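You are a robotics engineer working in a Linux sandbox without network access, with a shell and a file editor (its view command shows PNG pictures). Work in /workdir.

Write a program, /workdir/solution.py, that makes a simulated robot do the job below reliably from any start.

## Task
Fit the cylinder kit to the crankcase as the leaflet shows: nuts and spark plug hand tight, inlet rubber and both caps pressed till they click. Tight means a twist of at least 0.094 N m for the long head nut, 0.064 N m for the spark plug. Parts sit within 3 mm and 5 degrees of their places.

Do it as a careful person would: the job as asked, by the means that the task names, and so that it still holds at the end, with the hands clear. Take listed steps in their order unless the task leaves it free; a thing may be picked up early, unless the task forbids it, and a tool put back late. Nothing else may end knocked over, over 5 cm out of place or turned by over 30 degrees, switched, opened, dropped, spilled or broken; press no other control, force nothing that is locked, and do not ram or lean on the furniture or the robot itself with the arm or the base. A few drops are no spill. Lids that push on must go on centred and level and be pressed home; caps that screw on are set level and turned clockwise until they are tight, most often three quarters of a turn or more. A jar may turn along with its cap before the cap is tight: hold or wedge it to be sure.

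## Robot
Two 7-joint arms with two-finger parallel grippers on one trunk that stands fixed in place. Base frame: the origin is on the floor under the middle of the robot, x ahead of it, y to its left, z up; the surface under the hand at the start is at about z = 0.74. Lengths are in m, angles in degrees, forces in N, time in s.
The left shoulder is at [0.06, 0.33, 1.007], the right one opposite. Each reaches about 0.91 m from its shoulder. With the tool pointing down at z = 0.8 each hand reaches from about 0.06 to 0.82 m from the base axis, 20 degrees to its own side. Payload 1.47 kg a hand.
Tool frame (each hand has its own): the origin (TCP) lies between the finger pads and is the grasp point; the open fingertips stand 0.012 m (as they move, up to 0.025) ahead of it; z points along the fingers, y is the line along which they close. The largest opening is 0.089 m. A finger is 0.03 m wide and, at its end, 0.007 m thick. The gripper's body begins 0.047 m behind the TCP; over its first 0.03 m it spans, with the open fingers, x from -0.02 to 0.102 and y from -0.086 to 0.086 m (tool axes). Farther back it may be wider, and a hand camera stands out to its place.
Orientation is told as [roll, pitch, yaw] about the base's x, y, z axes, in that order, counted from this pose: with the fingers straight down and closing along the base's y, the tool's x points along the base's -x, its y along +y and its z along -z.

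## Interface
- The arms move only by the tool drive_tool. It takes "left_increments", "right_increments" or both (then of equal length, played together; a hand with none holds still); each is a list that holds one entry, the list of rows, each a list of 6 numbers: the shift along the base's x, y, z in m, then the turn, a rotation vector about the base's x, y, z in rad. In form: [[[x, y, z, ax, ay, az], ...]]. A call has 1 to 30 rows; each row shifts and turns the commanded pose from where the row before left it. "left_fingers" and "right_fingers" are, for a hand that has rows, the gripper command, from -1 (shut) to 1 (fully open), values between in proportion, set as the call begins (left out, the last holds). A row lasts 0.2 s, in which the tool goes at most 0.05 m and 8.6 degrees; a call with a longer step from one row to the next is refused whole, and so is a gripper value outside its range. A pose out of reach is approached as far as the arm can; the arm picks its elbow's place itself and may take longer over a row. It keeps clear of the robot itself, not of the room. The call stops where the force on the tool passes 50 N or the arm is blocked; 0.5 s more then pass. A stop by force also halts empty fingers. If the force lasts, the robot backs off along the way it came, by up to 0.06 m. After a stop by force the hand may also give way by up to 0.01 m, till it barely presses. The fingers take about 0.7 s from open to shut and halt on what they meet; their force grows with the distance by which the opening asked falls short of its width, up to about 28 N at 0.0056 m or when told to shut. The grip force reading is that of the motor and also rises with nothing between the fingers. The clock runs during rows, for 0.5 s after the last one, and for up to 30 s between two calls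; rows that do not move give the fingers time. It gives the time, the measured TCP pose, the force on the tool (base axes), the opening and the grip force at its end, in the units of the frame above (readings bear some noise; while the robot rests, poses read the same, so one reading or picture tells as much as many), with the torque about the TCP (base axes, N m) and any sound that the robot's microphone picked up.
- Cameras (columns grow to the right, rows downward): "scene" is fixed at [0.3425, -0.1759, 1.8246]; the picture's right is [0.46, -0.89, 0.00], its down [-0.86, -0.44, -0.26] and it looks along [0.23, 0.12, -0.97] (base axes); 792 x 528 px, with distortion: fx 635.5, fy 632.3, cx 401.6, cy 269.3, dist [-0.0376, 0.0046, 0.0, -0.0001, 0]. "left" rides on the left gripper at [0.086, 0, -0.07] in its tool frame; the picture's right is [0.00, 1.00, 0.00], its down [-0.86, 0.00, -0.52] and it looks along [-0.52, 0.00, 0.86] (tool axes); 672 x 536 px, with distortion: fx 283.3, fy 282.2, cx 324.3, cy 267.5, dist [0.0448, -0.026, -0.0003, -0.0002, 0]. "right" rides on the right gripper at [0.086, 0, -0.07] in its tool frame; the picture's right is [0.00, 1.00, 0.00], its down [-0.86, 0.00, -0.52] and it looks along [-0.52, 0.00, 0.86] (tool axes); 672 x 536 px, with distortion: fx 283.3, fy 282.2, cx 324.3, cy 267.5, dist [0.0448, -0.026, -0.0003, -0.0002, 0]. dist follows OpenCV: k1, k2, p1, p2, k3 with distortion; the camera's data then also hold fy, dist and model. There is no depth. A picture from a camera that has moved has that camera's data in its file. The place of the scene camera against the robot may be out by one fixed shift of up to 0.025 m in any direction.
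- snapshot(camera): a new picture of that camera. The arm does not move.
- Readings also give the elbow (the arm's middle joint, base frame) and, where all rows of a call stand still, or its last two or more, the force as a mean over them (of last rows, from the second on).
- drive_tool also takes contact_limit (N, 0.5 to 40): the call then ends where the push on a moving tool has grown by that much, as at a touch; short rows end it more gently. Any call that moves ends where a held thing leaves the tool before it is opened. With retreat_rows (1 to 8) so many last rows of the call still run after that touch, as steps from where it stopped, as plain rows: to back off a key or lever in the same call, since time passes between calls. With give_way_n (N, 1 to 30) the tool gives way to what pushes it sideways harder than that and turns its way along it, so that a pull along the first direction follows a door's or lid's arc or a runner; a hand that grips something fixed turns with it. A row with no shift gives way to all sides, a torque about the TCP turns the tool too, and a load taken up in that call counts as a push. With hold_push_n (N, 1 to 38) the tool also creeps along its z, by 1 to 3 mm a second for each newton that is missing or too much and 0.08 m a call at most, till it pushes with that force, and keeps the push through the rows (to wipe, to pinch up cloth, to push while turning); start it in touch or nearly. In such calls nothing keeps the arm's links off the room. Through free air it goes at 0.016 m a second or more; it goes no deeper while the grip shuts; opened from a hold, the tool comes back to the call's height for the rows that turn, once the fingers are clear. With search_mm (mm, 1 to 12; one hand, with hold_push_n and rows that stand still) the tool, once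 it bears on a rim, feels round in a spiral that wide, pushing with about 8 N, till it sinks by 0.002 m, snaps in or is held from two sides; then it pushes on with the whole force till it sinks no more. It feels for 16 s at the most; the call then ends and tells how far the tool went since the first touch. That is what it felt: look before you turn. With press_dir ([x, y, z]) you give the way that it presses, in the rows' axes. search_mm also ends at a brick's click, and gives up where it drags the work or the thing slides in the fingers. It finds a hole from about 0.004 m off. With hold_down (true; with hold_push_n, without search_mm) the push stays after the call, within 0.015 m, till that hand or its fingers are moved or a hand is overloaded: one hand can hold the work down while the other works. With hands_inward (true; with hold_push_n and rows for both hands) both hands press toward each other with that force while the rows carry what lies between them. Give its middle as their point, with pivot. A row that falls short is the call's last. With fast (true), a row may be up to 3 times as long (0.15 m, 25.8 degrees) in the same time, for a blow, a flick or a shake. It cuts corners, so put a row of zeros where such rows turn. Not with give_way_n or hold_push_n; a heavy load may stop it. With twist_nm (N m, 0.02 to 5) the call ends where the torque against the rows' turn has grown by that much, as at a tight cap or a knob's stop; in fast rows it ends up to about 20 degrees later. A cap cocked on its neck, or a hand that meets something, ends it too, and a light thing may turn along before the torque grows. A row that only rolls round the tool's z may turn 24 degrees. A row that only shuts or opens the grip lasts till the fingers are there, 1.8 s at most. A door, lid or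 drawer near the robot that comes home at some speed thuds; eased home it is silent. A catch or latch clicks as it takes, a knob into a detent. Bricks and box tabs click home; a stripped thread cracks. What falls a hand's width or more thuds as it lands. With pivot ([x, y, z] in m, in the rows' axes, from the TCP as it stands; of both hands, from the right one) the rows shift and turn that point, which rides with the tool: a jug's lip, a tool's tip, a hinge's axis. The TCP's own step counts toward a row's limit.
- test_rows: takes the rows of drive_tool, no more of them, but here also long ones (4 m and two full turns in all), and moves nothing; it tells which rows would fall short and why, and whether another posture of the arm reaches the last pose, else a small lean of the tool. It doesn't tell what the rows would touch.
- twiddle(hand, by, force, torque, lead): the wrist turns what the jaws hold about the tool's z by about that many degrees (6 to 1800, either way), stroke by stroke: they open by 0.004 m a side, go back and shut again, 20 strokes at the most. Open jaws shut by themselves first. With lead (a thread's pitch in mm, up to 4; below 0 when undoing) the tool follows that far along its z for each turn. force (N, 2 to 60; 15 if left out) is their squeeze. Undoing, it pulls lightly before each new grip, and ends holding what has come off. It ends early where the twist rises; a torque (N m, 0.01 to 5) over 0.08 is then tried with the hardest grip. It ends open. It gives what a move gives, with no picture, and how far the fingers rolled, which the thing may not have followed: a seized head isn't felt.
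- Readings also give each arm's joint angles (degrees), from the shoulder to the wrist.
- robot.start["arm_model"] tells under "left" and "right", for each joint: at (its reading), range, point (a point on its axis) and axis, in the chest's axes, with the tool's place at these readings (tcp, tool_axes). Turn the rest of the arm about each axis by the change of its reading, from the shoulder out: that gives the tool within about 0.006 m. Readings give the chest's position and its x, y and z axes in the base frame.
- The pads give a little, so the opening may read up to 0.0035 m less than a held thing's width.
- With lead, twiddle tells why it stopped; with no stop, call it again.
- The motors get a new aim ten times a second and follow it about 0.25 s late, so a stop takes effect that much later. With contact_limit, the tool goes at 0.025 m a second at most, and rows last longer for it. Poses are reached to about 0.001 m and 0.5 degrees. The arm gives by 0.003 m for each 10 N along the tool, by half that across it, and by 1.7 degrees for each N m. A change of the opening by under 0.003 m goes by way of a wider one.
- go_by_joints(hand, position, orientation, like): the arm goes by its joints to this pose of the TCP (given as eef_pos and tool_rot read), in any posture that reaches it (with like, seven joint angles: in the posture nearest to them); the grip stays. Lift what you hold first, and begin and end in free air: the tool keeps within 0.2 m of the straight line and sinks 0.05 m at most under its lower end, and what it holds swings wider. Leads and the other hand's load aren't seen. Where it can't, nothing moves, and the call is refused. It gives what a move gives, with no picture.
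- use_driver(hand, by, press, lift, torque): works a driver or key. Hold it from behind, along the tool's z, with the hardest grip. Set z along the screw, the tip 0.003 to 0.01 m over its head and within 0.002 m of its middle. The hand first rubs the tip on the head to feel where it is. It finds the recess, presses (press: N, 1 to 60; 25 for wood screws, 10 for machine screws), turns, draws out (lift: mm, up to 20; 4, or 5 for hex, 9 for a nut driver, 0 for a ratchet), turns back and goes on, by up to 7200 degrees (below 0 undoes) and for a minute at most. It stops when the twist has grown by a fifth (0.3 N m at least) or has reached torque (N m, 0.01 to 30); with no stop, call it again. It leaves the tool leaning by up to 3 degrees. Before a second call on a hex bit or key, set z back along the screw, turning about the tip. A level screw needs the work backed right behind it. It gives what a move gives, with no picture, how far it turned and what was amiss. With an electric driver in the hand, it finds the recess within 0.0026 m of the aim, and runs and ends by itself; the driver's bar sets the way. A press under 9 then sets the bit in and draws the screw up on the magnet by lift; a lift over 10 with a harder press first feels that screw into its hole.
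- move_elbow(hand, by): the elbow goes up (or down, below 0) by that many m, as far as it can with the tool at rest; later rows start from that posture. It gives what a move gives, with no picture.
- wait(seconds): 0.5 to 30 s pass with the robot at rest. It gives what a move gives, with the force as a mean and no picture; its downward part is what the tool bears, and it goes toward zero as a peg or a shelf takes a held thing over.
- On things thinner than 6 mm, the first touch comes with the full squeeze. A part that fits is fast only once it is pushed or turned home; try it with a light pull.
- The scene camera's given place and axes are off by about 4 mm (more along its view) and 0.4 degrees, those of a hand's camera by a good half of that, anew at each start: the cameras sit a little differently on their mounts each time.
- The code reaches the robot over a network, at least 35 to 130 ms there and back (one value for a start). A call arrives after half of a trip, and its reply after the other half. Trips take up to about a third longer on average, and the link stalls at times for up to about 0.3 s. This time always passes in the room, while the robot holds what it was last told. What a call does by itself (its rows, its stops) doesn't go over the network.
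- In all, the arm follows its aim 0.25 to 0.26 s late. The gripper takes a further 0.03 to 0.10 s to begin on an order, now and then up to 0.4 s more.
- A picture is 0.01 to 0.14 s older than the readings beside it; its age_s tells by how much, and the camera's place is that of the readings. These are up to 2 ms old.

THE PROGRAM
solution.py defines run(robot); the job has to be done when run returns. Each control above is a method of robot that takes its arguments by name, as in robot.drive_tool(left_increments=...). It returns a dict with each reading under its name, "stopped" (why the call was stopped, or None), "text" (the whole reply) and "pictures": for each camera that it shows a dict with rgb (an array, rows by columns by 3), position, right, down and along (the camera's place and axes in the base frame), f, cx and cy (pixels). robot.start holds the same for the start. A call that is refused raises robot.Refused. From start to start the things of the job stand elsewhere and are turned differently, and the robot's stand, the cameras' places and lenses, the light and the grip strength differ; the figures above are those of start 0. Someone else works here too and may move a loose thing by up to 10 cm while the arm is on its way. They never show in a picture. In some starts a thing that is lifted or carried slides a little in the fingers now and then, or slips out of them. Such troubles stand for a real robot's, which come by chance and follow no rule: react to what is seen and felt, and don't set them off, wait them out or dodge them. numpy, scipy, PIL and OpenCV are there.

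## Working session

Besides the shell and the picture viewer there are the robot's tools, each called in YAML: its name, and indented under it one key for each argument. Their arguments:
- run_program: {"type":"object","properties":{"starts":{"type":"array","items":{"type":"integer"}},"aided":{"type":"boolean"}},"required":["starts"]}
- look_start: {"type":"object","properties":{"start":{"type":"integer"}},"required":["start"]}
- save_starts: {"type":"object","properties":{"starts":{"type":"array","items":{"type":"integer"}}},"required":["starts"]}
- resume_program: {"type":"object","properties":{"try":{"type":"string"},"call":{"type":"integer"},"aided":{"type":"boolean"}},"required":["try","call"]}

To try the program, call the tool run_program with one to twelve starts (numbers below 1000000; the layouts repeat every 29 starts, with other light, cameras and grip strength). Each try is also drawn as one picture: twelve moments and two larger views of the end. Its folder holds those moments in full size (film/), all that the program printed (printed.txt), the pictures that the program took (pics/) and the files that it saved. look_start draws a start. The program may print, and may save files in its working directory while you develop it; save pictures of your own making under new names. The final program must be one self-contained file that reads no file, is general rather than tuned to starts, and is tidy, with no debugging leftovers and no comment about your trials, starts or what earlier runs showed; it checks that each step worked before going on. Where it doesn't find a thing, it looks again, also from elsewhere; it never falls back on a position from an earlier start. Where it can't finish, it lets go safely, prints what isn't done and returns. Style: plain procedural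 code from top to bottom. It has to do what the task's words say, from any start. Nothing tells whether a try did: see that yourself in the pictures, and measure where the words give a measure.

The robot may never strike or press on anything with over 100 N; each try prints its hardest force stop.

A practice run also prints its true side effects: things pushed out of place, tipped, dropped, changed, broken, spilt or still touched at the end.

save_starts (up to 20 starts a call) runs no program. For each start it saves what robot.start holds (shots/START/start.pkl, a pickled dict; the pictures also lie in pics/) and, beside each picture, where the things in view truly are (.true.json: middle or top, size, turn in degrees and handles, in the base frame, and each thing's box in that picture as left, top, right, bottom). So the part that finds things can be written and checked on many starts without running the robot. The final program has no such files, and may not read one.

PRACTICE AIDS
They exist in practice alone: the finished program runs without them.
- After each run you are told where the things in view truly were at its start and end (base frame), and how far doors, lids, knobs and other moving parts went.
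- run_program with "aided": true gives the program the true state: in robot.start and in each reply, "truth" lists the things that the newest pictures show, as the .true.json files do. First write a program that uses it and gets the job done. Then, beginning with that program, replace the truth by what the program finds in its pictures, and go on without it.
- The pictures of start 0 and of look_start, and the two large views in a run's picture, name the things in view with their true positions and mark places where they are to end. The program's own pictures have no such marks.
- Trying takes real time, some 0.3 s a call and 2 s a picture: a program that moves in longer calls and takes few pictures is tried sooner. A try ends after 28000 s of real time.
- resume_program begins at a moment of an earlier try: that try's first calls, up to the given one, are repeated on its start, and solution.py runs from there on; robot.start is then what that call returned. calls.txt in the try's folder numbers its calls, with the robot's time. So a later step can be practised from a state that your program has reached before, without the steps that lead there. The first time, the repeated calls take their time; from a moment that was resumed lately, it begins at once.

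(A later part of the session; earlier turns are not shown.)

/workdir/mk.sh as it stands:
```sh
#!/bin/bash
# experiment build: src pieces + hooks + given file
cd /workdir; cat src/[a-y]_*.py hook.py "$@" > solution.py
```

```bash
cd /workdir && cat src/a_geom.py src/b_parts.py
```

```text
from collections import Counter
from contextlib import suppress
from functools import lru_cache
from itertools import product
from types import SimpleNamespace as Record

import cv2
import numpy as np
from scipy.linalg import block_diag, eigvalsh
from scipy.spatial.transform import Rotation

MM = 0.001
X, Y, Z = np.eye(3)


# ---------------------------------------------------------------- poses

def unit(v):
    return v / np.maximum(np.linalg.norm(v, axis=-1, keepdims=True), 1e-12)


def dot(a, b):
    return (a * b).sum(-1)


def turn(axis, degrees):
    return Rotation.from_rotvec(np.radians(degrees) * unit(np.asarray(axis, float))).as_matrix()


def pose(position=(0, 0, 0), axes=np.eye(3)):
    T = np.eye(4)
    T[:3, :3], T[:3, 3] = axes, position
    return T


def inverse(T):
    return pose(-T[:3, :3].T @ T[:3, 3], T[:3, :3].T)


def carry(T, points):
    return np.asarray(points) @ T[:3, :3].T + T[:3, 3]


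def shifted(T, by):
    return pose(T[:3, 3] + by, T[:3, :3])


def nudged(T, step):
    """T shifted by step[:3] and turned about its origin by the rotation vector step[3:]."""
    return pose(T[:3, 3] + step[:3], Rotation.from_rotvec(step[3:]).as_matrix() @ T[:3, :3])


def difference(T, start):
    """The step for which nudged(start, step) is T."""
    spin = Rotation.from_matrix(T[:3, :3] @ start[:3, :3].T).as_rotvec()
    return np.r_[T[:3, 3] - start[:3, 3], spin]


def angle(a, b):
    return np.degrees(np.arccos(np.clip(dot(unit(a), unit(b)), -1, 1)))


def heading(v):
    return np.degrees(np.arctan2(v[..., 1], v[..., 0]))


def wrap(degrees, period=360):
    return (degrees + period / 2) % period - period / 2


# ---------------------------------------------------------------- shapes (sizes in mm)
# A shape is a set of convex hulls, each with its planes and corners, and points along the edges.

def circle(diameter, x=0, y=0):
    n = 16 if diameter < 12 else 24 if diameter < 30 else 40
    a = 2 * np.pi * (np.arange(n) + 0.5) / n
    return diameter / (1 + np.cos(np.pi / n)) * np.c_[np.cos(a), np.sin(a)] + [x, y]


def hexagon(across_flats):
    a = np.radians(np.arange(0, 360, 60))
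    return across_flats / np.sqrt(3) * np.c_[np.cos(a), np.sin(a)]


def oblong(length, width, x=0, y=0, corner=0):
    n = 5 if corner else 1
    a = np.radians((np.arange(4)[:, None] * 90 + np.linspace(0, 90, n)).ravel())
    signs = np.repeat([[1, 1], [-1, 1], [-1, -1], [1, -1]], n, 0)
    return signs * [length / 2 - corner, width / 2 - corner] + corner * np.c_[np.cos(a), np.sin(a)] + [x, y]


def edge_points(a, b, n0, n1, sharp):
    """Points along the edges a-b, each with its direction and the normals of the faces that meet there."""
    counts = np.ceil(np.linalg.norm(b - a, axis=1) / (2.03 * MM)).astype(int)
    i = np.repeat(np.arange(len(a)), counts)
    along = (np.arange(len(i)) - (np.cumsum(counts) - counts)[i] + 0.5) / counts[i]
    return np.c_[a[i] + along[:, None] * (b - a)[i], unit(b - a)[i], n0[i], n1[i], sharp[i]]


def solid(*levels, creases=True):
    """A body through convex outlines, given as outline, height, outline, height... from below."""
    rings = MM * np.array([np.c_[o, np.full(len(o), z)] for o, z in zip(levels[::2], levels[1::2])])
    ahead = np.roll(rings, -1, 1)
    sides = unit(np.cross(ahead[1:] - rings[:-1], rings[1:] - ahead[:-1]))
    faces = np.concatenate([0 * sides[:1] - Z, sides, 0 * sides[:1] + Z])
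    a, b, n0, n1 = (np.concatenate([u.reshape(-1, 3), v.reshape(-1, 3)]) for u, v in (
        (rings, rings[:-1]), (ahead, rings[1:]), (faces[:-1], sides), (faces[1:], np.roll(sides, 1, 1))))
    layers = [(n, low, high) for n, low, high in zip(sides, rings, rings[1:]) if high[0, 2] > low[0, 2]]
    return Record(edges=edge_points(a, b, n0, n1, creases & (angle(n0, n1) > 40)),
                  hulls=[np.vstack([np.c_[n, dot(n, low)], [0, 0, -1, -low[0, 2]], [0, 0, 1, high[0, 2]]])
                         for n, low, high in layers],
                  corners=[np.vstack([low, high]) for _, low, high in layers])


def prism(outline, low, high, creases=True):
    return solid(outline, low, outline, high, creases=creases)


def turned(*profile, creases=True):
    """A round body, given as diameter, height, diameter, height... from below."""
    outline = circle(max(profile[::2])) / max(profile[::2])
    return solid(*[v if i % 2 else v * outline for i, v in enumerate(profile)], creases=creases)


def rim(outline, height, facing=1):
    """The edge of a hole in a face that looks up (or down)."""
    a = MM * np.c_[outline, np.full(len(outline), height)]
    n = 0 * a + facing * Z
    return Record(edges=edge_points(a, np.roll(a, -1, 0), n, n, np.ones(len(a))), hulls=[], corners=[])


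def placed(shape, T):
    R, p = T[:3, :3], T[:3, 3]
    edges = shape.edges.copy()
    edges[:, :12] = (edges[:, :12].reshape(-1, 4, 3) @ R.T).reshape(-1, 12)
    edges[:, :3] += p
    hulls = [np.c_[h[:, :3] @ R.T, h[:, 3] + h[:, :3] @ R.T @ p] for h in shape.hulls]
    return Record(edges=edges, hulls=hulls, corners=[carry(T, c) for c in shape.corners])


def joined(*shapes):
    return Record(edges=np.vstack([s.edges for s in shapes]), hulls=[h for s in shapes for h in s.hulls],
                  corners=[c for s in shapes for c in s.corners])


def hidden(points, eye, hulls, skin=0.2 * MM):
    """Which points one of the convex hulls hides from the eye."""
    if not hulls or not len(points):
        return np.zeros(len(points), bool)
    planes = np.vstack(hulls).astype(np.float32)
    starts = np.cumsum([0] + [len(h) for h in hulls[:-1]])
    here = planes[:, :3] @ points.T.astype(np.float32) - planes[:, 3:] + np.float32(skin)
    there = planes[:, :3] @ np.float32(eye)[:, None] - planes[:, 3:] + np.float32(skin)
    rise = there - here
    crossing = -here / np.where(rise == 0, np.float32(1e-12), rise)
    enter = np.maximum.reduceat(np.where(rise < 0, crossing, 0), starts)
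    leave = np.minimum.reduceat(np.where(rise >= 0, crossing, 1), starts)
    return (enter < leave).any(0)
# ---------------------------------------------------------------- the kit (sizes in mm)

TABLE, BOARD, DECK = 0.740, 0.749, 0.832
STUDS = [(23, 23), (-23, -23), (23, -23), (-23, 23)]      # the first two take the dowels
STUD_TOP, PORT_X, PORT_TOP = 93.6, 82, -16
SIDEWAYS = turn(X, 90)
DOWN = np.diag([-1.0, 1.0, -1.0])                         # the tool's axes with the fingers straight down


def fingertip(width):
    """How far the fingertips stand ahead of the TCP at that opening."""
    return np.sqrt(0.055 ** 2 - (width / 2 - 0.009) ** 2) - 0.030


def plain(shape):
    """The shape as something that only hides what lies behind it."""
    return Record(edges=shape.edges[:0], hulls=shape.hulls, corners=shape.corners)


def holes(diameter, height, facing=1):
    return [rim(circle(diameter, x, y), height, facing) for x, y in STUDS]


def washer_shape(outside, inside, height):
    return joined(prism(circle(outside), 0, height), rim(circle(inside), height), rim(circle(inside), 0, -1))


CRANKCASE = joined(
    prism(oblong(189, 139, 28), -92, -80), prism(oblong(72, 70.4, corner=6.4), -17, 0),
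    rim(circle(47), 0), prism(circle(37.4), 3, 44), *[prism(circle(5.1, x, y), 0, STUD_TOP, False) for x, y in STUDS],
    prism(oblong(53.7, 44.1, PORT_X), -41, PORT_TOP), rim(oblong(27, 21, PORT_X), PORT_TOP),
    plain(prism(oblong(78, 68), -80, -17)), plain(prism(oblong(76, 48, 72), -80, -26)),
    plain(placed(turned(58, 0, 58, 56), pose([0, 0, -46 * MM], SIDEWAYS))),
    plain(placed(turned(20, -62, 20, 64), pose([0, 0, -46 * MM], SIDEWAYS))))

BARREL = joined(
    prism(oblong(89.6, 83.8, corner=11.6), 15, 66), plain(prism(oblong(56, 56), 5, 16)), prism(oblong(61, 61, corner=4), 0, 7),
    prism(circle(45.3), -15, 0), prism(circle(44.6), 66, 68.5), rim(circle(40.2), 68.5),
    *holes(9.4, 66), *holes(9.6, 0, -1),
    placed(joined(turned(30.5, 20, 30.5, 56, 33.5, 56, 33.5, 61), rim(circle(21.5), 61)), pose([0, 0, 27.5 * MM], SIDEWAYS)))

HEAD = joined(
    prism(oblong(89.4, 83.4, corner=11.6), 0, 14), prism(circle(25.8), 14, 25.6), rim(circle(15.3), 25.6), *holes(7.6, 14),
    *[prism(oblong(2.2, length, side * x), 14, 25.5) for side in (1, -1) for x, length in ((35, 71.3), (42.4, 61.3))],
    *[prism(oblong(2.2, 23.5, x, y), 14, 25.5) for x in (-11, -3.7, 3.7, 11) for y in (-28.8, 28.8)])

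LEFT_BOARD = joined(
    prism(oblong(280, 220), -9, 0), prism(oblong(22, 28, 105, 62), 0, 8), prism(oblong(32, 36, 43, 62), 0, 26),
    prism(circle(38, 45, -45), 0, 10), *[prism(circle(4.4, -108, y), 0, 5) for y in (40, 78)],
    *[plain(prism(oblong(4, 28, x, 63), 0, 7.5)) for x in (-58, -12)],
    *[plain(prism(oblong(4, 52, x, -51), 0, 7.5)) for x in (-112, -58)])

RIGHT_BOARD = joined(
    prism(oblong(280, 220), -9, 0), *[prism(oblong(70, 4, 75, y), 0, 6) for y in (12, 78)],
    prism(oblong(23, 23, -5, -70), 0, 14), prism(circle(10.4, 60, -70), 0, 12),
    *[prism(circle(4.3, -62, y), 0, 7) for y in (78, 36, -6, -48)],
    *[plain(prism(circle(6, -108, y), 0, 12)) for y in (78, 36, -6, -48)])

HOLDERS = {'base gasket': [('left board', -85, -51)], 'head gasket': [('left board', -35, 63)],
           'washer': [('right board', -108, y) for y in (78, 36, -6, -48)]}      # they lie 8 mm over the board

LEAFLET = joined(placed(prism(oblong(3, 420, 1.5), 2, 302), pose([0, 0, 3.5 * MM], turn(Y, 30))),
                 plain(prism(oblong(160, 420, 85), 0, 4)))


def hold(width, height, pitches=(0,), pad=0, aside=0, spins=(0,), cost=0):
    """Ways to hold a part across that width. The point of the fingertips' edge that is pad from its middle lies
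    at that height of the part and aside of its axis, while the tool leans by a pitch, one way or the other."""
    found = []
    for spin, pitch, side in product(spins, pitches, (1, -1)):
        if side > 0 or pitch or pad or aside:
            axes = turn(Y, -side * pitch) @ DOWN
            tcp = np.array([-side * aside, 0, height]) * MM - axes @ [side * pad * MM, 0, fingertip(width * MM)]
            found.append(Record(tool=pose(axes=turn(Z, spin)) @ pose(tcp, axes), width=width * MM, cost=cost,
                                straight=not (pitch or pad or aside)))
    return found


def kind(shape, colour, size, symmetry, rests, *holds, count=1, filled=0.7, stands=True):
    """symmetry: the turn about its axis after which it looks the same. rests: how else than upright it may lie.
    filled: how much of its outline shows its colour. stands: whether it can safely be set down upright."""
    return Record(shape=shape, colour=colour, size=size * MM, symmetry=symmetry, rests=[np.eye(3), *rests],
                  holds=sum(holds, []), count=count, filled=filled, stands=stands)


ROUND, LYING, ON_FLAT = 15, turn(Y, 90), turn(Y, 90) @ turn(Z, 30)
KINDS = {
    'dowel': kind(
        washer_shape(9, 6.2, 15.6), 'brass', 10, ROUND, [LYING],
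        hold(9, 7, (0, 15, 30, 45), 7), hold(9, 6, [55], -9), hold(9, 6, [35], -11), hold(9, 8, [90], 0, -3.6),
        count=2, filled=0.4),
    'base gasket': kind(
        joined(prism(oblong(61, 61, corner=3), 0, 1.5), rim(circle(47.2), 1.5), *holes(10.1, 1.5)), 'mint', 66, 90, [],
        hold(61, -3), hold(61, -2.5, (15, 30, 45), 6, 12), hold(61, 0.3, cost=3), filled=0.2),
    'barrel': kind(
        BARREL, 'steel', 80, 360, [LYING],
        hold(83.8, 45, spins=(0, 180)), hold(83.8, 46, (15, 30, 35, 45, 55), spins=(0, 180)),
        hold(83.8, 62, [90], 0, -10, spins=(0, 180))),
    'head gasket': kind(
        washer_shape(55, 45.8, 1.5), 'copper', 60, ROUND, [],
        hold(55, -2), hold(55, -2, (15, 30), 9), hold(55, 0.3, cost=3), filled=0.25),
    'head': kind(
        HEAD, 'steel', 80, 180, [],
        hold(25.8, 16, spins=[90]), hold(25.8, 18.5, (15, 30), 9, spins=[90]), hold(83.4, 7, (0, 15, 30, 45), 7, cost=1)),
    'washer': kind(
        washer_shape(14.8, 7.2, 1.6), 'steel', 15, ROUND, [],
        hold(14.8, -2.2, (30, 40), 12), hold(14.8, -1.5, cost=2), hold(14.8, 0.3, cost=4), count=4),
    'nut': kind(
        joined(prism(circle(13), 0, 9), prism(hexagon(13), 9, 26.7), rim(circle(6.5), 0, -1)), 'zinc', 15, 60, [ON_FLAT],
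        hold(13, 14.5), hold(13, 14, (15, 30, 45), 7), hold(15, 14.5, spins=[30], cost=2),
        hold(15, 18.6, [55], -6, spins=[30]), hold(15, 15.5, [35], -9, spins=[30]), hold(15, 17, [90], 0, -5.5, [30]),
        count=4),
    'spark plug': kind(
        joined(prism(circle(13.5), 0, 12.5), prism(hexagon(20.9), 12.5, 22.7),
               turned(18, 22.7, 16, 27.5, 12, 27.5, 12, 54.5, 8.3, 56.6, 6.3, 56.6, 6.3, 63.8)), 'steel', 24, 60, [ON_FLAT],
        hold(12, 35, spins=(0, 15, 30, 45)), hold(12, 38, (15, 35, 55), spins=(0, 30)),
        hold(12, 39, [35], -4, spins=[30]), hold(12, 44, [90], 0, -7, [30])),
    'plug cap': kind(
        turned(20.7, 0, 20.7, 29.5, 17.7, 33.3, 17.7, 43, 9.8, 49.8), 'red', 22, ROUND, [LYING],
        hold(20.7, 12), hold(20.7, 17, (15, 35, 55)), hold(20.7, 17, [35], -4), hold(20.7, 18, [90], 0, -7)),
    'reed block': kind(
        joined(prism(oblong(46, 38), 0, 7.5), rim(oblong(19.2, 13), 7.5),
               solid(oblong(25, 3.3), -24.5, oblong(26, 20), -3.5, oblong(26, 20), 0)),
        'black', 40, 180, [turn(X, 54.7), turn(Y, 66.8)],
        hold(38, 1.5, [0], 0, 10), hold(38, 0, (15, 30, 45), 7, 5), hold(46, 1.5, spins=[90]),
        hold(46, 0, (15, 30, 45, 55), 7, spins=[90]), stands=False),
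    'inlet rubber': kind(
        joined(prism(oblong(46, 37.5), 0, 3.4), turned(29.2, 3.4, 29.2, 31.9, 26.2, 33.4), rim(circle(21.2), 33.4),
               prism(circle(29.6), 11, 18.2), prism(oblong(18, 12), -6.8, 0)),
        'black', 40, 180, [turn(X, 28), turn(Y, 26), turn(X, 98), turn(Y, 106)],
        hold(29.2, 12, spins=range(0, 180, 15)), hold(29.2, 14, (15, 35, 55), 4, spins=range(0, 180, 30))),
    'inlet cap': kind(
        prism(circle(34.6), 0, 11.9), 'yellow', 34, ROUND, [],
        hold(34.6, 3), hold(34.6, 4, (15, 30), 10)),
}


def step(name, x, y, seat, entry, drop=0, guide=None, thread=None, clicks=False, push=5, play=0):
    """Where a part goes on the crankcase. entry: the height of the part at which it may first touch.
    drop: how far it may be left to slide home. guide: the part that it must be in line with, if not the crankcase.
    thread: pitch, twist and the height at which it takes. push: the force with which it is put in.
    play: how far aside it may be when it is let go, if nothing guides it yet."""
    return Record(name=name, seat=pose(np.array([x, y, seat]) * MM), entry=(entry - seat) * MM, drop=drop * MM,
                  guide=guide, thread=thread, clicks=clicks, push=push, play=play * MM)


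STEPS = [*[step('dowel', x, y, -6, STUD_TOP, 70, push=3) for x, y in STUDS[:2]],
         step('base gasket', 0, 0, 0, STUD_TOP, 45, push=3, play=0.5),
         step('barrel', 0, 0, 1.8, STUD_TOP, push=6),
         step('head gasket', 0, 0, 68, STUD_TOP, 8, 'barrel', push=3, play=0.4),
         step('head', 0, 0, 70, STUD_TOP, push=6),
         *[step('washer', x, y, 84, STUD_TOP, 16, push=2) for x, y in STUDS],
         *[step('nut', x, y, 85.4, STUD_TOP, thread=Record(pitch=1, twist=0.15, start=5.9 * MM), push=3) for x, y in STUDS],
         step('spark plug', 0, 0, 84.6, 95.6, 0, 'head', Record(pitch=1.25, twist=0.12, start=9.1 * MM), push=3),
         step('plug cap', 0, 0, 119.5, 148.4, 0, 'head', clicks=True, push=8),
         step('reed block', PORT_X, 0, PORT_TOP, PORT_TOP + 24.5, 6, push=4),
         step('inlet rubber', PORT_X, 0, -7.4, -1.5, clicks=True, push=8),
         step('inlet cap', PORT_X, 0, 16.4, 26, clicks=True, push=8)]
```

```bash
cd /workdir && ./mk.sh && cat src/c_fit.py src/d_arm.py
```

```text
# ---------------------------------------------------------------- pictures

CAMERA_MOUNT = pose([0.086, 0, -0.07], turn(Y, -31.16) @ turn(Z, 90))
MOUNT_ERROR = {'left': np.eye(4), 'right': np.eye(4)}


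def make_view(picture, hand):
    rgb = picture['rgb'].astype(np.float32)
    smooth, light = cv2.GaussianBlur(rgb, (0, 0), 0.7), cv2.GaussianBlur(rgb, (0, 0), 5) + 20
    slopes = [cv2.Scharr(smooth, cv2.CV_32F, dx, 1 - dx, scale=1 / 32) / light for dx in (1, 0)]
    axes = Rotation.from_matrix(np.array([picture[k] for k in ('right', 'down', 'along')]).T).as_matrix()
    return Record(hand=hand, rgb=rgb, slopes=slopes, given=pose(picture['position'], axes),
                  focal=np.array([picture['f'], picture['fy']]), centre=np.array([picture['cx'], picture['cy']]),
                  dist=np.array(picture['dist']))


def camera(view):
    return view.given @ MOUNT_ERROR[view.hand]


def pixels(view, points):
    """Where points, given in the camera's own axes, fall in the picture."""
    x, y = (points[..., i] / np.maximum(points[..., 2], 0.01) for i in (0, 1))
    k1, k2, p1, p2, k3 = view.dist
    r2 = np.minimum(x * x + y * y, 2.6)
    gain = 1 + r2 * (k1 + r2 * (k2 + r2 * k3))
    return view.centre + view.focal * np.stack([x * gain + 2 * p1 * x * y + p2 * (r2 + 2 * x * x),
                                                y * gain + 2 * p2 * x * y + p1 * (r2 + 2 * y * y)], -1)


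def project(view, points):
    return pixels(view, carry(inverse(camera(view)), points))


def sight_lines(view, uv):
    K = np.array([[view.focal[0], 0, view.centre[0]], [0, view.focal[1], view.centre[1]], [0, 0, 1]])
    xy = cv2.undistortPoints(np.reshape(uv, (-1, 1, 2)).astype(float), K, view.dist)[:, 0]
    return unit(np.c_[xy, np.ones(len(xy))]) @ camera(view)[:3, :3].T


def in_picture(view, uv, margin=4):
    return ((uv > margin) & (uv < np.array(view.rgb.shape[1::-1]) - 1 - margin)).all(-1)


def sample(image, uv):
    uv = uv.astype(np.float32)
    return cv2.remap(image, uv[..., 0], uv[..., 1], cv2.INTER_LINEAR, borderMode=cv2.BORDER_REPLICATE)


def visible_edges(shape, T, view, screens=(), most=700):
    """Row numbers of the shape's edge points that show in the view."""
    eye = camera(view)[:3, 3]
    own_eye = carry(inverse(T), eye)
    e = shape.edges
    sight = own_eye - e[:, :3]
    front0, front1 = dot(sight, e[:, 6:9]) > 0, dot(sight, e[:, 9:12]) > 0
    rows = np.flatnonzero((front0 != front1) | (front0 & (e[:, 12] > 0)))
    rows = rows[np.abs(dot(unit(sight[rows]), e[rows, 3:6])) < 0.985]
    rows = rows[in_picture(view, project(view, carry(T, e[rows, :3])))]
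    if len(rows) > most:
        rows = rows[np.random.default_rng(0).permutation(len(rows))[:most]]
    rows = rows[~hidden(e[rows, :3], own_eye, shape.hulls)]
    return rows[~hidden(carry(T, e[rows, :3]), eye, [*view.gripper.hulls, *screens])]


def match_edges(view, edges, T, spread):
    """For each edge point: its place before the camera, its normal in the picture,
    how many pixels along that normal the best edge lies, and how well that one fits."""
    seen = inverse(camera(view)) @ T
    points = carry(seen, edges[:, :3])
    uv = pixels(view, points)
    along = unit(pixels(view, points + 0.1 * MM * edges[:, 3:6] @ seen[:3, :3].T) - uv)
    normal = np.c_[-along[:, 1], along[:, 0]]
    reach = int(2.5 * spread + 2)
    steps = np.arange(-reach, reach + 1.0)
    gx, gy = (sample(s, uv[:, None] + steps[:, None] * normal[:, None]) for s in view.slopes)
    nx, ny = normal.T.astype(np.float32)[:, :, None, None]
    across, aside = gx * nx + gy * ny, gx * ny - gy * nx
    strength, slant = (np.sqrt(np.einsum('ijk,ijk->ij', g, g)) for g in (across, aside))
    before, middle, after = strength[:, :-2], strength[:, 1:-1], strength[:, 2:]
    offset = steps[1:-1] + 0.5 * (before - after) / np.minimum(before + after - 2 * middle, -1e-6)
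    clear = np.maximum(middle - 1.5 * slant[:, 1:-1], 0) * (middle >= before) * (middle > after)
    merit = clear ** 2 / (clear ** 2 + 0.04 ** 2) * np.exp(-0.5 * (offset / spread) ** 2)
    best = np.arange(len(edges)), merit.argmax(1)
    return points, normal, np.where(merit[best] > 0, offset[best], 0), merit[best]


def fit(shape, T, views, slack, spreads=(4, 3, 2, 1.5, 1, 1, 1), screens=(), axes=np.eye(3), calibrate=False, most=700):
    """Moves the shape from T until its edges lie on those in the views. slack is how far it may plausibly
    go along and about each of the axes (mm, degrees). Gives the pose, as score the share of
    the edges found (for the direction in which it is least), and as evidence how many more than by chance."""
    start, hand = T, views[0].hand
    slack = np.reshape([slack, (3, 3, 3, 0.4, 0.4, 0.4)][:1 + calibrate], (-1, 2, 3)) * [[MM], [np.radians(1)]]
    stiffness = block_diag(*[axes / s ** 2 @ axes.T for s in slack.reshape(-1, 3)])
    for i, spread in enumerate(spreads):
        if i % 3 == 0:
            shown = [shape.edges[visible_edges(shape, T, v, screens, most)] for v in views]
        H, evidence, found, sought = stiffness.copy(), 0, np.zeros((2, 2)), 4 * np.eye(2)
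        g = -H @ np.r_[difference(T, start), difference(MOUNT_ERROR[hand], np.eye(4)) if calibrate else []]
        for view, edges in zip(views, shown):
            if len(edges):
                points, normal, offset, merit = match_edges(view, edges, T, spread)
                pull = normal * view.focal / points[:, 2:]
                pull = np.c_[pull, -dot(pull, points[:, :2]) / points[:, 2]]
                world = pull @ camera(view)[:3, :3].T
                J = np.c_[world, np.cross(edges[:, :3] @ T[:3, :3].T, world)]
                if calibrate:
                    J = np.c_[J, -pull, -np.cross(points, pull)]
                weighted = J.T * merit / (2 + spread ** 2)
                H += weighted @ J
                g += weighted @ offset
                evidence += (merit - 0.25).sum()
                across = unit(world[:, :2])
                found, sought = found + across.T * merit @ across, sought + across.T @ across
        step = np.linalg.solve(H, g)
        T = nudged(T, step[:6])
        if calibrate:
            MOUNT_ERROR[hand] = nudged(MOUNT_ERROR[hand], step[6:])
    return Record(T=T, score=eigvalsh(found, sought)[0], evidence=evidence)
# ---------------------------------------------------------------- the arms

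ROBOT = Record(link=None, now=None, clicked=False, popped=False)
SIDE = {'left': 1, 'right': -1}
SHOULDER = {hand: np.array([0.06, side * 0.33, 1.007]) for hand, side in SIDE.items()}
UPPER_ARM, FOREARM = 0.2977, 0.3512
STILL, WIDE = [np.zeros(6)], 0.089


class Trouble(Exception):
    """A step went wrong and has to be tried anew."""


def call(control, **arguments):
    ROBOT.now = getattr(ROBOT.link, control)(**arguments)
    heard = ROBOT.now['text'].partition('heard:')[2].split('\n')[0]
    ROBOT.clicked = (ROBOT.clicked or 'snap' in heard or 'click' in heard) and 'pop' not in heard
    ROBOT.popped |= 'pop' in heard
    if 'left the tool' in (ROBOT.now['stopped'] or ''):
        raise Trouble('the part slipped from the fingers')
    return ROBOT.now


def tool(hand):
    spin = Rotation.from_euler('xyz', ROBOT.now[hand + '_tool_rot'], degrees=True)
    return pose(ROBOT.now[hand + '_eef_pos'], spin.as_matrix() @ DOWN)


def opening(hand):
    return ROBOT.now[hand + '_width']


def force(hand):
    return np.array(ROBOT.now[hand + '_wrist_force'])


def gripper_boxes(width):
    """The hand as boxes in the tool's frame (lowest and highest corner): fingers, links, body, camera, wrist."""
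    w, tip = width / 2 / MM, fingertip(width) / MM
    side = [(-15.7, w, tip - 43, 15.7, w + 6.7, tip), (-10.5, w, tip - 45, 10.5, w + 13, tip - 8),
            (-15, min(w, 0.7 * w + 2), -50, 15, w + 20, tip - 42), (-9, w + 10, tip - 70, 9, w + 32, tip - 46),
            (-9, w + 25, tip - 92, 9, min(w + 52, 87), tip - 54)]
    sides = [box for x0, y0, z0, x1, y1, z1 in side for box in ((x0, y0, z0, x1, y1, z1), (x0, -y1, z0, x1, -y0, z1))]
    body = [(-21, -53, -60, 21, 53, -47), (-28, -53, -75, 28, 53, -57), (-37, -53, -160, 37, 53, -72),
            (-56, -20, -119, -30, 20, -78), (35, -6, -125, 80, 6, -85), (73, -15, -80, 100, 15, -61),
            (80, -15, -98, 110, 15, -75), (-48, -48, -300, 48, 48, -150)]
    return MM * np.array(sides + body).reshape(-1, 2, 3)


def gripper_shape(T, width, margin=1.0 * MM):
    """What the hand hides from its own camera."""
    boxes = gripper_boxes(width)[:12] + [[-margin], [margin]]
    normals = np.vstack([T[:3, :3].T, -T[:3, :3].T])
    return Record(hulls=[np.c_[normals, np.r_[high, -low] + normals @ T[:3, 3]] for low, high in boxes],
                  corners=list(carry(T, box_corners(boxes))))


def box_corners(boxes):
    return boxes[:, np.indices((2, 2, 2)).reshape(3, 8).T, range(3)]


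def posture(hand, T):
    """The arm with its elbow up and the tool at T: joint angles, stretch, elbow and wrist."""
    x, z = T[..., :3, 0], T[..., :3, 2]
    flange = T[..., :3, 3] - 0.247 * z - SHOULDER[hand]
    fore = unit(flange * [1, 1, 0])
    for _ in range(12):
        aside = unit(fore - dot(fore, z)[..., None] * z)
        wrist = flange - 0.076 * aside
        stretch, out = np.linalg.norm(wrist, axis=-1), unit(wrist * [1, 1, 0])
        slope, d = np.arctan2(wrist[..., 2], dot(wrist, out)), np.clip(stretch, 0.06, 0.6487)
        upper = slope + np.arccos((UPPER_ARM ** 2 + d ** 2 - FOREARM ** 2) / (2 * UPPER_ARM * d))
        lower = slope - np.arccos((FOREARM ** 2 + d ** 2 - UPPER_ARM ** 2) / (2 * FOREARM * d)) - np.radians(12.75)
        fore = np.cos(lower)[..., None] * out + np.sin(lower)[..., None] * Z
    elbow = UPPER_ARM * (np.cos(upper)[..., None] * out + np.sin(upper)[..., None] * Z)
    upper = upper + np.radians(10.16)
    hinge, knuckle, s = np.cross(Z, out), unit(np.cross(fore, z)), -SIDE[hand]
    joints = [s * np.arctan2(out[..., 1], out[..., 0]), np.pi / 2 - upper, 0 * upper, upper - lower,
              s * np.arctan2(dot(np.cross(hinge, knuckle), fore), dot(hinge, knuckle)),
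              np.arccos(np.clip(dot(fore, z), -1, 1)), s * np.arctan2(dot(np.cross(aside, x), z), dot(aside, x))]
    return np.degrees(np.stack(joints, -1)), stretch, elbow + SHOULDER[hand], wrist + SHOULDER[hand]


def drive(hand, rows, width=None, **options):
    """Plays rows of steps; gives why the robot stopped, or None."""
    if width is not None:
        options[hand + '_fingers'] = float(np.clip(width / 0.0445 - 1, -1, 1))
    for i in range(0, len(rows), 30):
        options[hand + '_increments'] = [[[float(v) for v in row] for row in rows[i:i + 30]]]
        if call('drive_tool', **options)['stopped']:
            break
    return ROBOT.now['stopped']


def steps_between(start, end, pace=0.04):
    step = difference(end, start)
    n = int(max(np.linalg.norm(step[:3]) / pace, np.linalg.norm(step[3:]) / np.radians(8.2))) + 1
    return [step / n] * n


def glide(hand, T, pace=0.04, **options):
    return drive(hand, steps_between(tool(hand), T, pace) + 2 * STILL, **options)


def set_fingers(hand, width):
    return drive(hand, 3 * STILL, width)


def jump(hand, T):
    """Goes to T joint by joint, into the posture with the elbow up."""
    spin = Rotation.from_matrix(T[:3, :3] @ DOWN).as_euler('xyz', degrees=True)
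    try:
        call('go_by_joints', hand=hand, position=T[:3, 3].tolist(), orientation=spin.tolist(),
             like=posture(hand, T)[0].tolist())
    except ROBOT.link.Refused:
        return False
    return not ROBOT.now['stopped']


def photograph(hand):
    view = make_view(ROBOT.link.snapshot(camera=hand)['pictures'][hand], hand)
    view.given = tool(hand) @ CAMERA_MOUNT
    view.gripper = gripper_shape(tool(hand), opening(hand))
    return view
```

```bash
cd /workdir && cat src/e_find.py
```

```text
# ---------------------------------------------------------------- finding things

# Ranges of log(red/green), log(blue/green) and log(green), counted from the colour of the table.
COLOURS = {
    'green': (-0.07, 0.10, -0.10, 0.09, -9, 9), 'blue': (-0.2, 0.17, 0.22, 9, -9, 9),
    'mint': (-0.25, -0.05, -0.14, 0.0, -0.2, 9), 'copper': (0.47, 0.85, -0.6, -0.08, -9, 9),
    'brass': (0.03, 0.62, -1.5, -0.27, -9, 9), 'zinc': (-0.03, 0.43, -0.48, -0.08, -9, 9),
    'red': (0.85, 9, -9, 9, -9, 9), 'yellow': (0.3, 0.85, -9, -0.7, -0.3, 9),
    'black': (0.14, 0.40, 0.03, 0.32, -9, -0.1), 'grey': (0.14, 0.43, -0.08, 0.26, -9, 9)}
TINTS = {'left': 0, 'right': 0}
CELL = 3 * MM
GRID = np.stack(np.meshgrid(np.arange(0.15, 1.05, CELL), np.arange(-0.85, 0.75, CELL), indexing='ij'), -1)
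LEVEL, FREE = (3, 3, 0.3, 0.2, 0.2, 8), (3, 3, 3, 6, 6, 8)      # slack of a fit

# fixtures: the crankcase, boards and leaflet. loose and fitted: the parts. mistaken: what a closer look did not
# bear out. table: its edges. lost: the hand and the place at which a part last went missing.
WORLD = Record(fixtures={}, loose=[], fitted=[], mistaken=[], table=None, lost=None)
LOAD = {'left': None, 'right': None}                            # what each hand holds: the part and its pose in the tool


def thing(name, shape, T, score=1.0):
    return Record(name=name, shape=shape, T=T, score=score, body=placed(shape, T), relief=None, views=[])


def everything():
    return [*WORLD.fixtures.values(), *WORLD.loose, *WORLD.fitted]


def middle(item):
    corners = np.vstack(item.body.corners)
    return (corners.min(0) + corners.max(0)) / 2


def uncovered(view, shapes):
    """1 for the pixels that none of the shapes covers."""
    mask = np.ones(view.rgb.shape[:2], np.float32)
    for corners in (c for shape in shapes for c in shape.corners):
        cv2.fillConvexPoly(mask, cv2.convexHull(project(view, corners).clip(-2000, 2000).astype(np.int32)), 0)
    return mask


def prepare(view):
    """Adds to the view its colours, counted from that of the table, and the run of its edges."""
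    r, g, b = np.moveaxis(np.log(cv2.GaussianBlur(view.rgb, (0, 0), 0.8) + 3), -1, 0)
    view.free = cv2.erode(uncovered(view, [view.gripper]), np.ones((11, 11)))
    u, w, picked = r - g, b - g, (view.free > 0) & (g > 3.5)
    TINTS[view.hand] += np.histogram2d(u[picked][::7], w[picked][::7], 100, [[-0.6, 0.4]] * 2)[0]
    counts = np.sqrt(cv2.GaussianBlur(TINTS[view.hand], (0, 0), 1.5))
    table_and_board = counts[:55, :65] + 0.5 * counts[28:83, 7:72]
    u0, w0 = -0.595 + 0.01 * np.array(np.unravel_index(table_and_board.argmax(), table_and_board.shape))
    view.tones = np.dstack([u - u0, w - w0, g - 4.6]).astype(np.float32)
    gx, gy = view.slopes
    run = np.dstack([dot(gx, gx) - dot(gy, gy), 2 * dot(gx, gy)])
    size = np.hypot(run[..., 0], run[..., 1])
    view.busy = size / (size + 0.05 ** 2)
    view.run = cv2.GaussianBlur(run * (view.free / (size + 0.05 ** 2))[..., None], (0, 0), 1.5)
    view.colours = {}
    return view


def coloured(view, colour):
    """1 for the pixels that have that colour."""
    if colour not in view.colours:
        limits = np.array(COLOURS['grey' if colour == 'steel' else colour], float)
        view.colours[colour] = cv2.inRange(view.tones, limits[::2], limits[1::2])
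    return view.colours[colour] / np.float32(255)


def ground_plan(views, colour, height, masks=None):
    """For each cell of GRID, the share of the views that see that colour there, at that height. Near views count more."""
    rough = np.dstack([GRID[::10, ::10], np.full(GRID[::10, ::10].shape[:2], height)])
    index = np.stack(np.indices(GRID.shape[:2])[::-1], -1) / 10
    total = 0
    for view, mask in zip(views, masks or [v.free for v in views]):
        nearness = np.minimum(0.35 / np.linalg.norm(rough - camera(view)[:3, 3], axis=-1), 1) ** 4
        there = sample(np.dstack([project(view, rough), nearness]).astype(np.float32), index)
        shown = coloured(view, colour) * (view.busy if colour == 'steel' else 1)
        total = total + there[..., 2:] * cv2.remap(np.dstack([shown * mask, mask]), there[..., :2], None, cv2.INTER_LINEAR)
    return total[..., 0] / (total[..., 1] + 0.15)


def peaks(answer, apart, most, least):
    """The highest cells of the answer, some way apart."""
    answer, found = answer.copy(), []
    while len(found) < most and answer.max() > least:
        i, j = np.unravel_index(answer.argmax(), answer.shape)
        found.append((i, j))
        cv2.circle(answer, (int(j), int(i)), int(apart / CELL), -1.0, -1)
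    return found


def rectangles(plan, length, width, yaws, most=1, open_back=False):
    """Poses of rectangles (sizes in mm) that stand out of the plan."""
    reach = int(np.hypot(length, width) * MM / 2 / CELL) + 8
    answers = []
    for yaw in yaws:
        offsets = (np.stack(np.indices((2 * reach + 1,) * 2), -1) - reach) * CELL / MM @ turn(Z, yaw)[:2, :2]
        out = (np.abs(offsets) - [length / 2, width / 2]).max(-1)
        counted = offsets[..., 0] < (0 if open_back else np.inf)
        inside, outside = (out < 0) & (out > -25) & counted, (out > 0) & (out < 15) & counted
        answers.append(cv2.filter2D(plan, -1, np.float32(inside / inside.sum() - outside / outside.sum())))
    return [pose([*GRID[cell], 0], turn(Z, yaws[np.array([a[cell] for a in answers]).argmax()]))
            for cell in peaks(np.max(answers, 0), 0.8 * width * MM, most, 0.1)]


def best_views(views, point, screens=(), most=4):
    """The nearest views in which the point shows."""
    ranked = []
    for view in views:
        eye, uv = camera(view)[:3, 3], project(view, point)
        if (dot(point - eye, camera(view)[:3, 2]) > 0 and in_picture(view, uv, 12) and view.free[int(uv[1]), int(uv[0])]
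                and not hidden(point[None], eye, screens)[0]):
            ranked.append((np.linalg.norm(point - eye), len(ranked), view))
    return [view for _, _, view in sorted(ranked)[:most]]


def fit_fixture(name, shape, guesses, views):
    fits = [fit(shape, T, views, (8, 8, 0.3, 0.1, 0.1, 5), (8, 6, 4, 3, 2, 1.5, 1), most=300) for T in guesses]
    best = max(fits, key=lambda f: f.score)
    return thing(name, shape, best.T, best.score)


def find_crankcase(views):
    plates = rectangles(ground_plan(views, 'blue', TABLE + 0.012), 189, 139, range(0, 180, 4))
    guesses = [T @ pose([0, 0, DECK], turn(Z, yaw)) @ pose([-0.028, 0, 0]) for T in plates for yaw in (0, 180)]
    found = fit_fixture('crankcase', CRANKCASE, guesses, views) if guesses else None
    return found if found and found.score > 0.18 else None


def find_surroundings(views):
    """Enters the table's edges, the boards and the leaflet in WORLD."""
    green = ground_plan(views, 'green', TABLE)
    green = cv2.morphologyEx(np.uint8(green > 0.5), cv2.MORPH_OPEN, np.ones((5, 5)))
    xs, ys = GRID[green.sum(1) > 50, 0, 0], GRID[0, green.sum(0) > 40, 1]
    WORLD.table = Record(front=xs.min(), right=ys.min(), left=ys.max())
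    inside = (GRID[..., 0] > xs.min()) & (GRID[..., 1] > ys.min()) & (GRID[..., 1] < ys.max())
    grey = ground_plan(views, 'grey', BOARD) * inside
    sheets = rectangles(grey + ground_plan(views, 'blue', BOARD) - green, 80, 420, range(-40, 41, 3), 4, open_back=True)
    sheets = [T @ pose([-0.048, 0, TABLE]) for T in sheets if T[0, 3] > xs.min() + 0.3]
    if sheets:
        T = fit_fixture('leaflet', LEAFLET, sheets, views).T
        slid = [T @ pose([0, aside * MM, 0]) for aside in range(-120, 121, 30)]
        WORLD.fixtures['leaflet'] = fit_fixture('leaflet', LEAFLET, slid, views)
    boards = sorted(rectangles(grey, 280, 220, range(-90, 90, 3), 2), key=lambda T: -T[1, 3])
    for T, name, shape in zip(boards, ('left board', 'right board'), (LEFT_BOARD, RIGHT_BOARD)):
        guesses = [T @ pose([0, 0, BOARD], turn(Z, yaw)) for yaw in (0, 180)]
        WORLD.fixtures[name] = fit_fixture(name, shape, guesses, views)


def standing(skip=None):
    """The things that may hide others."""
    return [item for item in everything() if item is not skip and not item.name.endswith('board')]


def screens_for(point, skip=None):
    """The hulls of the other things that may stand between a camera and the point."""
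    return [hull for item in standing(skip) for hull, corners in zip(item.body.hulls, item.body.corners)
            if corners[:, 2].max() > point[2] - 0.03 and np.linalg.norm(corners.mean(0) - point) < 0.2]


def resting(shape, axes, spot):
    """The pose in which the shape, so turned, stands with its middle on the spot."""
    corners = np.vstack(shape.corners) @ axes.T
    low, high = corners.min(0), corners.max(0)
    return pose(spot - [*(low + high)[:2] / 2, low[2]], axes)


def rough_poses(kind, spot, views, screens, most=3):
    """Poses near the spot in which the part's edges run best with those in the views."""
    reach, pace = 6 * MM + kind.size * 0.3, 1.8 * MM + kind.size / 70
    steps = np.arange(-reach, reach + MM, pace)
    offsets = np.array(list(product(steps, steps, (0, BOARD - TABLE, 17 * MM))))
    ranked = []
    for i, rest in enumerate(kind.rests):
        period = 360 if i else min(kind.symmetry, 180)
        for yaw in np.arange(0, period, 7.5 if kind.size > 0.05 and period > ROUND else 15):
            T = resting(kind.shape, turn(Z, yaw) @ rest, np.r_[spot, TABLE])
            total, count = np.zeros(len(offsets)), 20
            for view in views:
                edges = kind.shape.edges[visible_edges(kind.shape, shifted(T, 9 * MM * Z), view, screens, 90)]
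                if len(edges):
                    points = carry(T, edges[:, :3])
                    uv = project(view, points)
                    u, v = unit(project(view, points + 0.1 * MM * edges[:, 3:6] @ T[:3, :3].T) - uv).T
                    moves = project(view, points.mean(0) + offsets) - project(view, points.mean(0))
                    total += np.einsum('ijk,jk->i', sample(view.run, uv + moves[:, None]), np.c_[v * v - u * u, -2 * u * v])
                    count += len(edges)
            ranked.append((-total.max() / count, len(ranked), shifted(T, offsets[total.argmax()])))
    return [T for _, _, T in sorted(ranked)[:most]]


def colour_share(item, views):
    """How much of what the views show of the part has its colour."""
    shown = area = 1e-6
    for view in views:
        mask = (1 - uncovered(view, [item.body])) * view.free
        shown, area = shown + (mask * coloured(view, KINDS[item.name].colour)).sum(), area + mask.sum()
    return shown / area


def best_fit(shape, guesses, views, screens):
    return max((fit(shape, T, views, FREE, (3, 2, 2, 1.5, 1, 1), screens) for T in guesses), key=lambda f: f.evidence)


def polished(name, found, views, screens):
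    """Tries whether the part fits better leaning a little, or turned by quarters."""
    kind = KINDS[name]
    centre = pose(np.vstack(kind.shape.corners).mean(0) * Z)
    for turns in ([turn(axis, 11) for axis in (X, Y, -X, -Y)], [turn(Z, a) for a in range(90, kind.symmetry, 90)]) * 2:
        guesses = [found.T] + [found.T @ centre @ pose(axes=R) @ inverse(centre) for R in turns]
        found = best_fit(kind.shape, guesses, views, screens)
    return found


def unexplained(view):
    """1 for the pixels that show the table or a board's face and nothing that is known to stand there."""
    table, eye = WORLD.table, camera(view)[:3, 3]
    boards = [item.body for item in everything() if item.name.endswith('board')]
    mask = view.free * uncovered(view, [item.body for item in standing()] + [Record(corners=b.corners[1:]) for b in boards])
    for board in boards:
        for uv in project(view, board.edges[:, :3]).clip(-50, 2000):
            cv2.circle(mask, (int(uv[0]), int(uv[1])), 3, 0, -1)
    uv = np.stack(np.indices(mask[::8, ::8].shape)[::-1], -1) * 8 + 4
    sights = sight_lines(view, uv).reshape(*uv.shape[:2], 3)
    x, y, _ = np.moveaxis(eye + sights * (TABLE - eye[2]) / np.minimum(sights[..., 2:], -0.01), -1, 0)
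    inside = (x > table.front - 0.04) & (x < table.front + 0.6) & (y > table.right + 0.02) & (y < table.left + 0.05)
    return mask * cv2.resize(np.float32(inside), mask.shape[::-1])


def on_table(points):
    table, x, y = WORLD.table, points[..., 0], points[..., 1]
    return (x > table.front - 0.01) & (x < table.front + 0.53) & (y > table.right + 0.03) & (y < table.left + 0.02)


def seeds(name, views, masks, most):
    """The spots of the table that look most like the part."""
    kind = KINDS[name]
    height = np.ptp(np.vstack(kind.shape.corners)[:, 2])
    plan = np.max([ground_plan(views, kind.colour, TABLE + 5 * MM + share * height, masks) for share in (0.25, 0.7)], 0)
    width = kind.size / CELL
    answer = (cv2.GaussianBlur(plan, (0, 0), width / 4) - 0.7 * cv2.GaussianBlur(plan, (0, 0), width / 1.5)) * on_table(GRID)
    return [np.r_[GRID[cell], BOARD + height / 2] for cell in peaks(answer, 0.7 * kind.size + 6 * MM, most, 0.05)]


def rated(name, found, views):
    """The fit as a thing, whose score also tells how well its colour agrees."""
    item = thing(name, KINDS[name].shape, found.T)
    item.score = found.score * min(colour_share(item, views) / KINDS[name].filled, 1) * on_table(middle(item))
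    return item


def candidate(name, point, views):
    """The part as it fits best near the point, or None."""
    kind, screens = KINDS[name], screens_for(point)
    near = best_views(views, point, screens)
    if not near:
        return None
    found = best_fit(kind.shape, rough_poses(kind, point[:2], near, screens), near, screens)
    if kind.size > 0.03 and found.score > 0.12:
        found = polished(name, found, near, screens)
    return rated(name, found, near)


def on_holders(name, views):
    """The part as it fits on each of the holders that the boards have for it."""
    for board, x, y in HOLDERS.get(name, []):
        if board in WORLD.fixtures:
            T = WORLD.fixtures[board].T @ pose([x * MM, y * MM, 8 * MM])
            screens = screens_for(T[:3, 3])
            near = best_views(views, T[:3, 3], screens)
            if near:
                yield rated(name, fit(KINDS[name].shape, T, near, LEVEL, (2, 2, 1.5, 1, 1), screens), near)


def overlapping(a, b):
    apart = np.linalg.norm((middle(a) - middle(b))[:2])
    return (apart < 0.3 * (KINDS[a.name].size + KINDS[b.name].size) + 3 * MM
            or any((hull[:, :3] @ middle(a) - hull[:, 3]).max() < 2 * MM for hull in b.body.hulls))


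def missing(name):
    held = [load.item for load in LOAD.values() if load]
    return KINDS[name].count - sum(item.name == name for item in WORLD.loose + WORLD.fitted + held)


def accept(found):
    """Enters the best of the parts found in WORLD, as far as they are missing."""
    for item in sorted(filter(None, found), key=lambda item: -item.score):
        clash = any(overlapping(item, other) for other in WORLD.loose + [o for o in WORLD.mistaken if o.name == item.name])
        if item.score > 0.16 and missing(item.name) and not clash:
            WORLD.loose.append(item)


def find_parts(views):
    """Searches the views for the parts that are missing, the most telling ones first."""
    for group in (('plug cap', 'inlet cap'), ('reed block', 'inlet rubber'), ('barrel', 'head'),
                  ('head gasket', 'base gasket', 'washer'), ('nut', 'dowel'), ('spark plug',)):
        accept([item for name in group if missing(name) for item in on_holders(name, views)])
        names = [name for name in group if missing(name)]
        masks = [unexplained(view) for view in views if names]
        accept([candidate(name, point, views) for name in names
                for point in seeds(name, views, masks, missing(name) + (7 if KINDS[name].size < 0.03 else 3))])
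```

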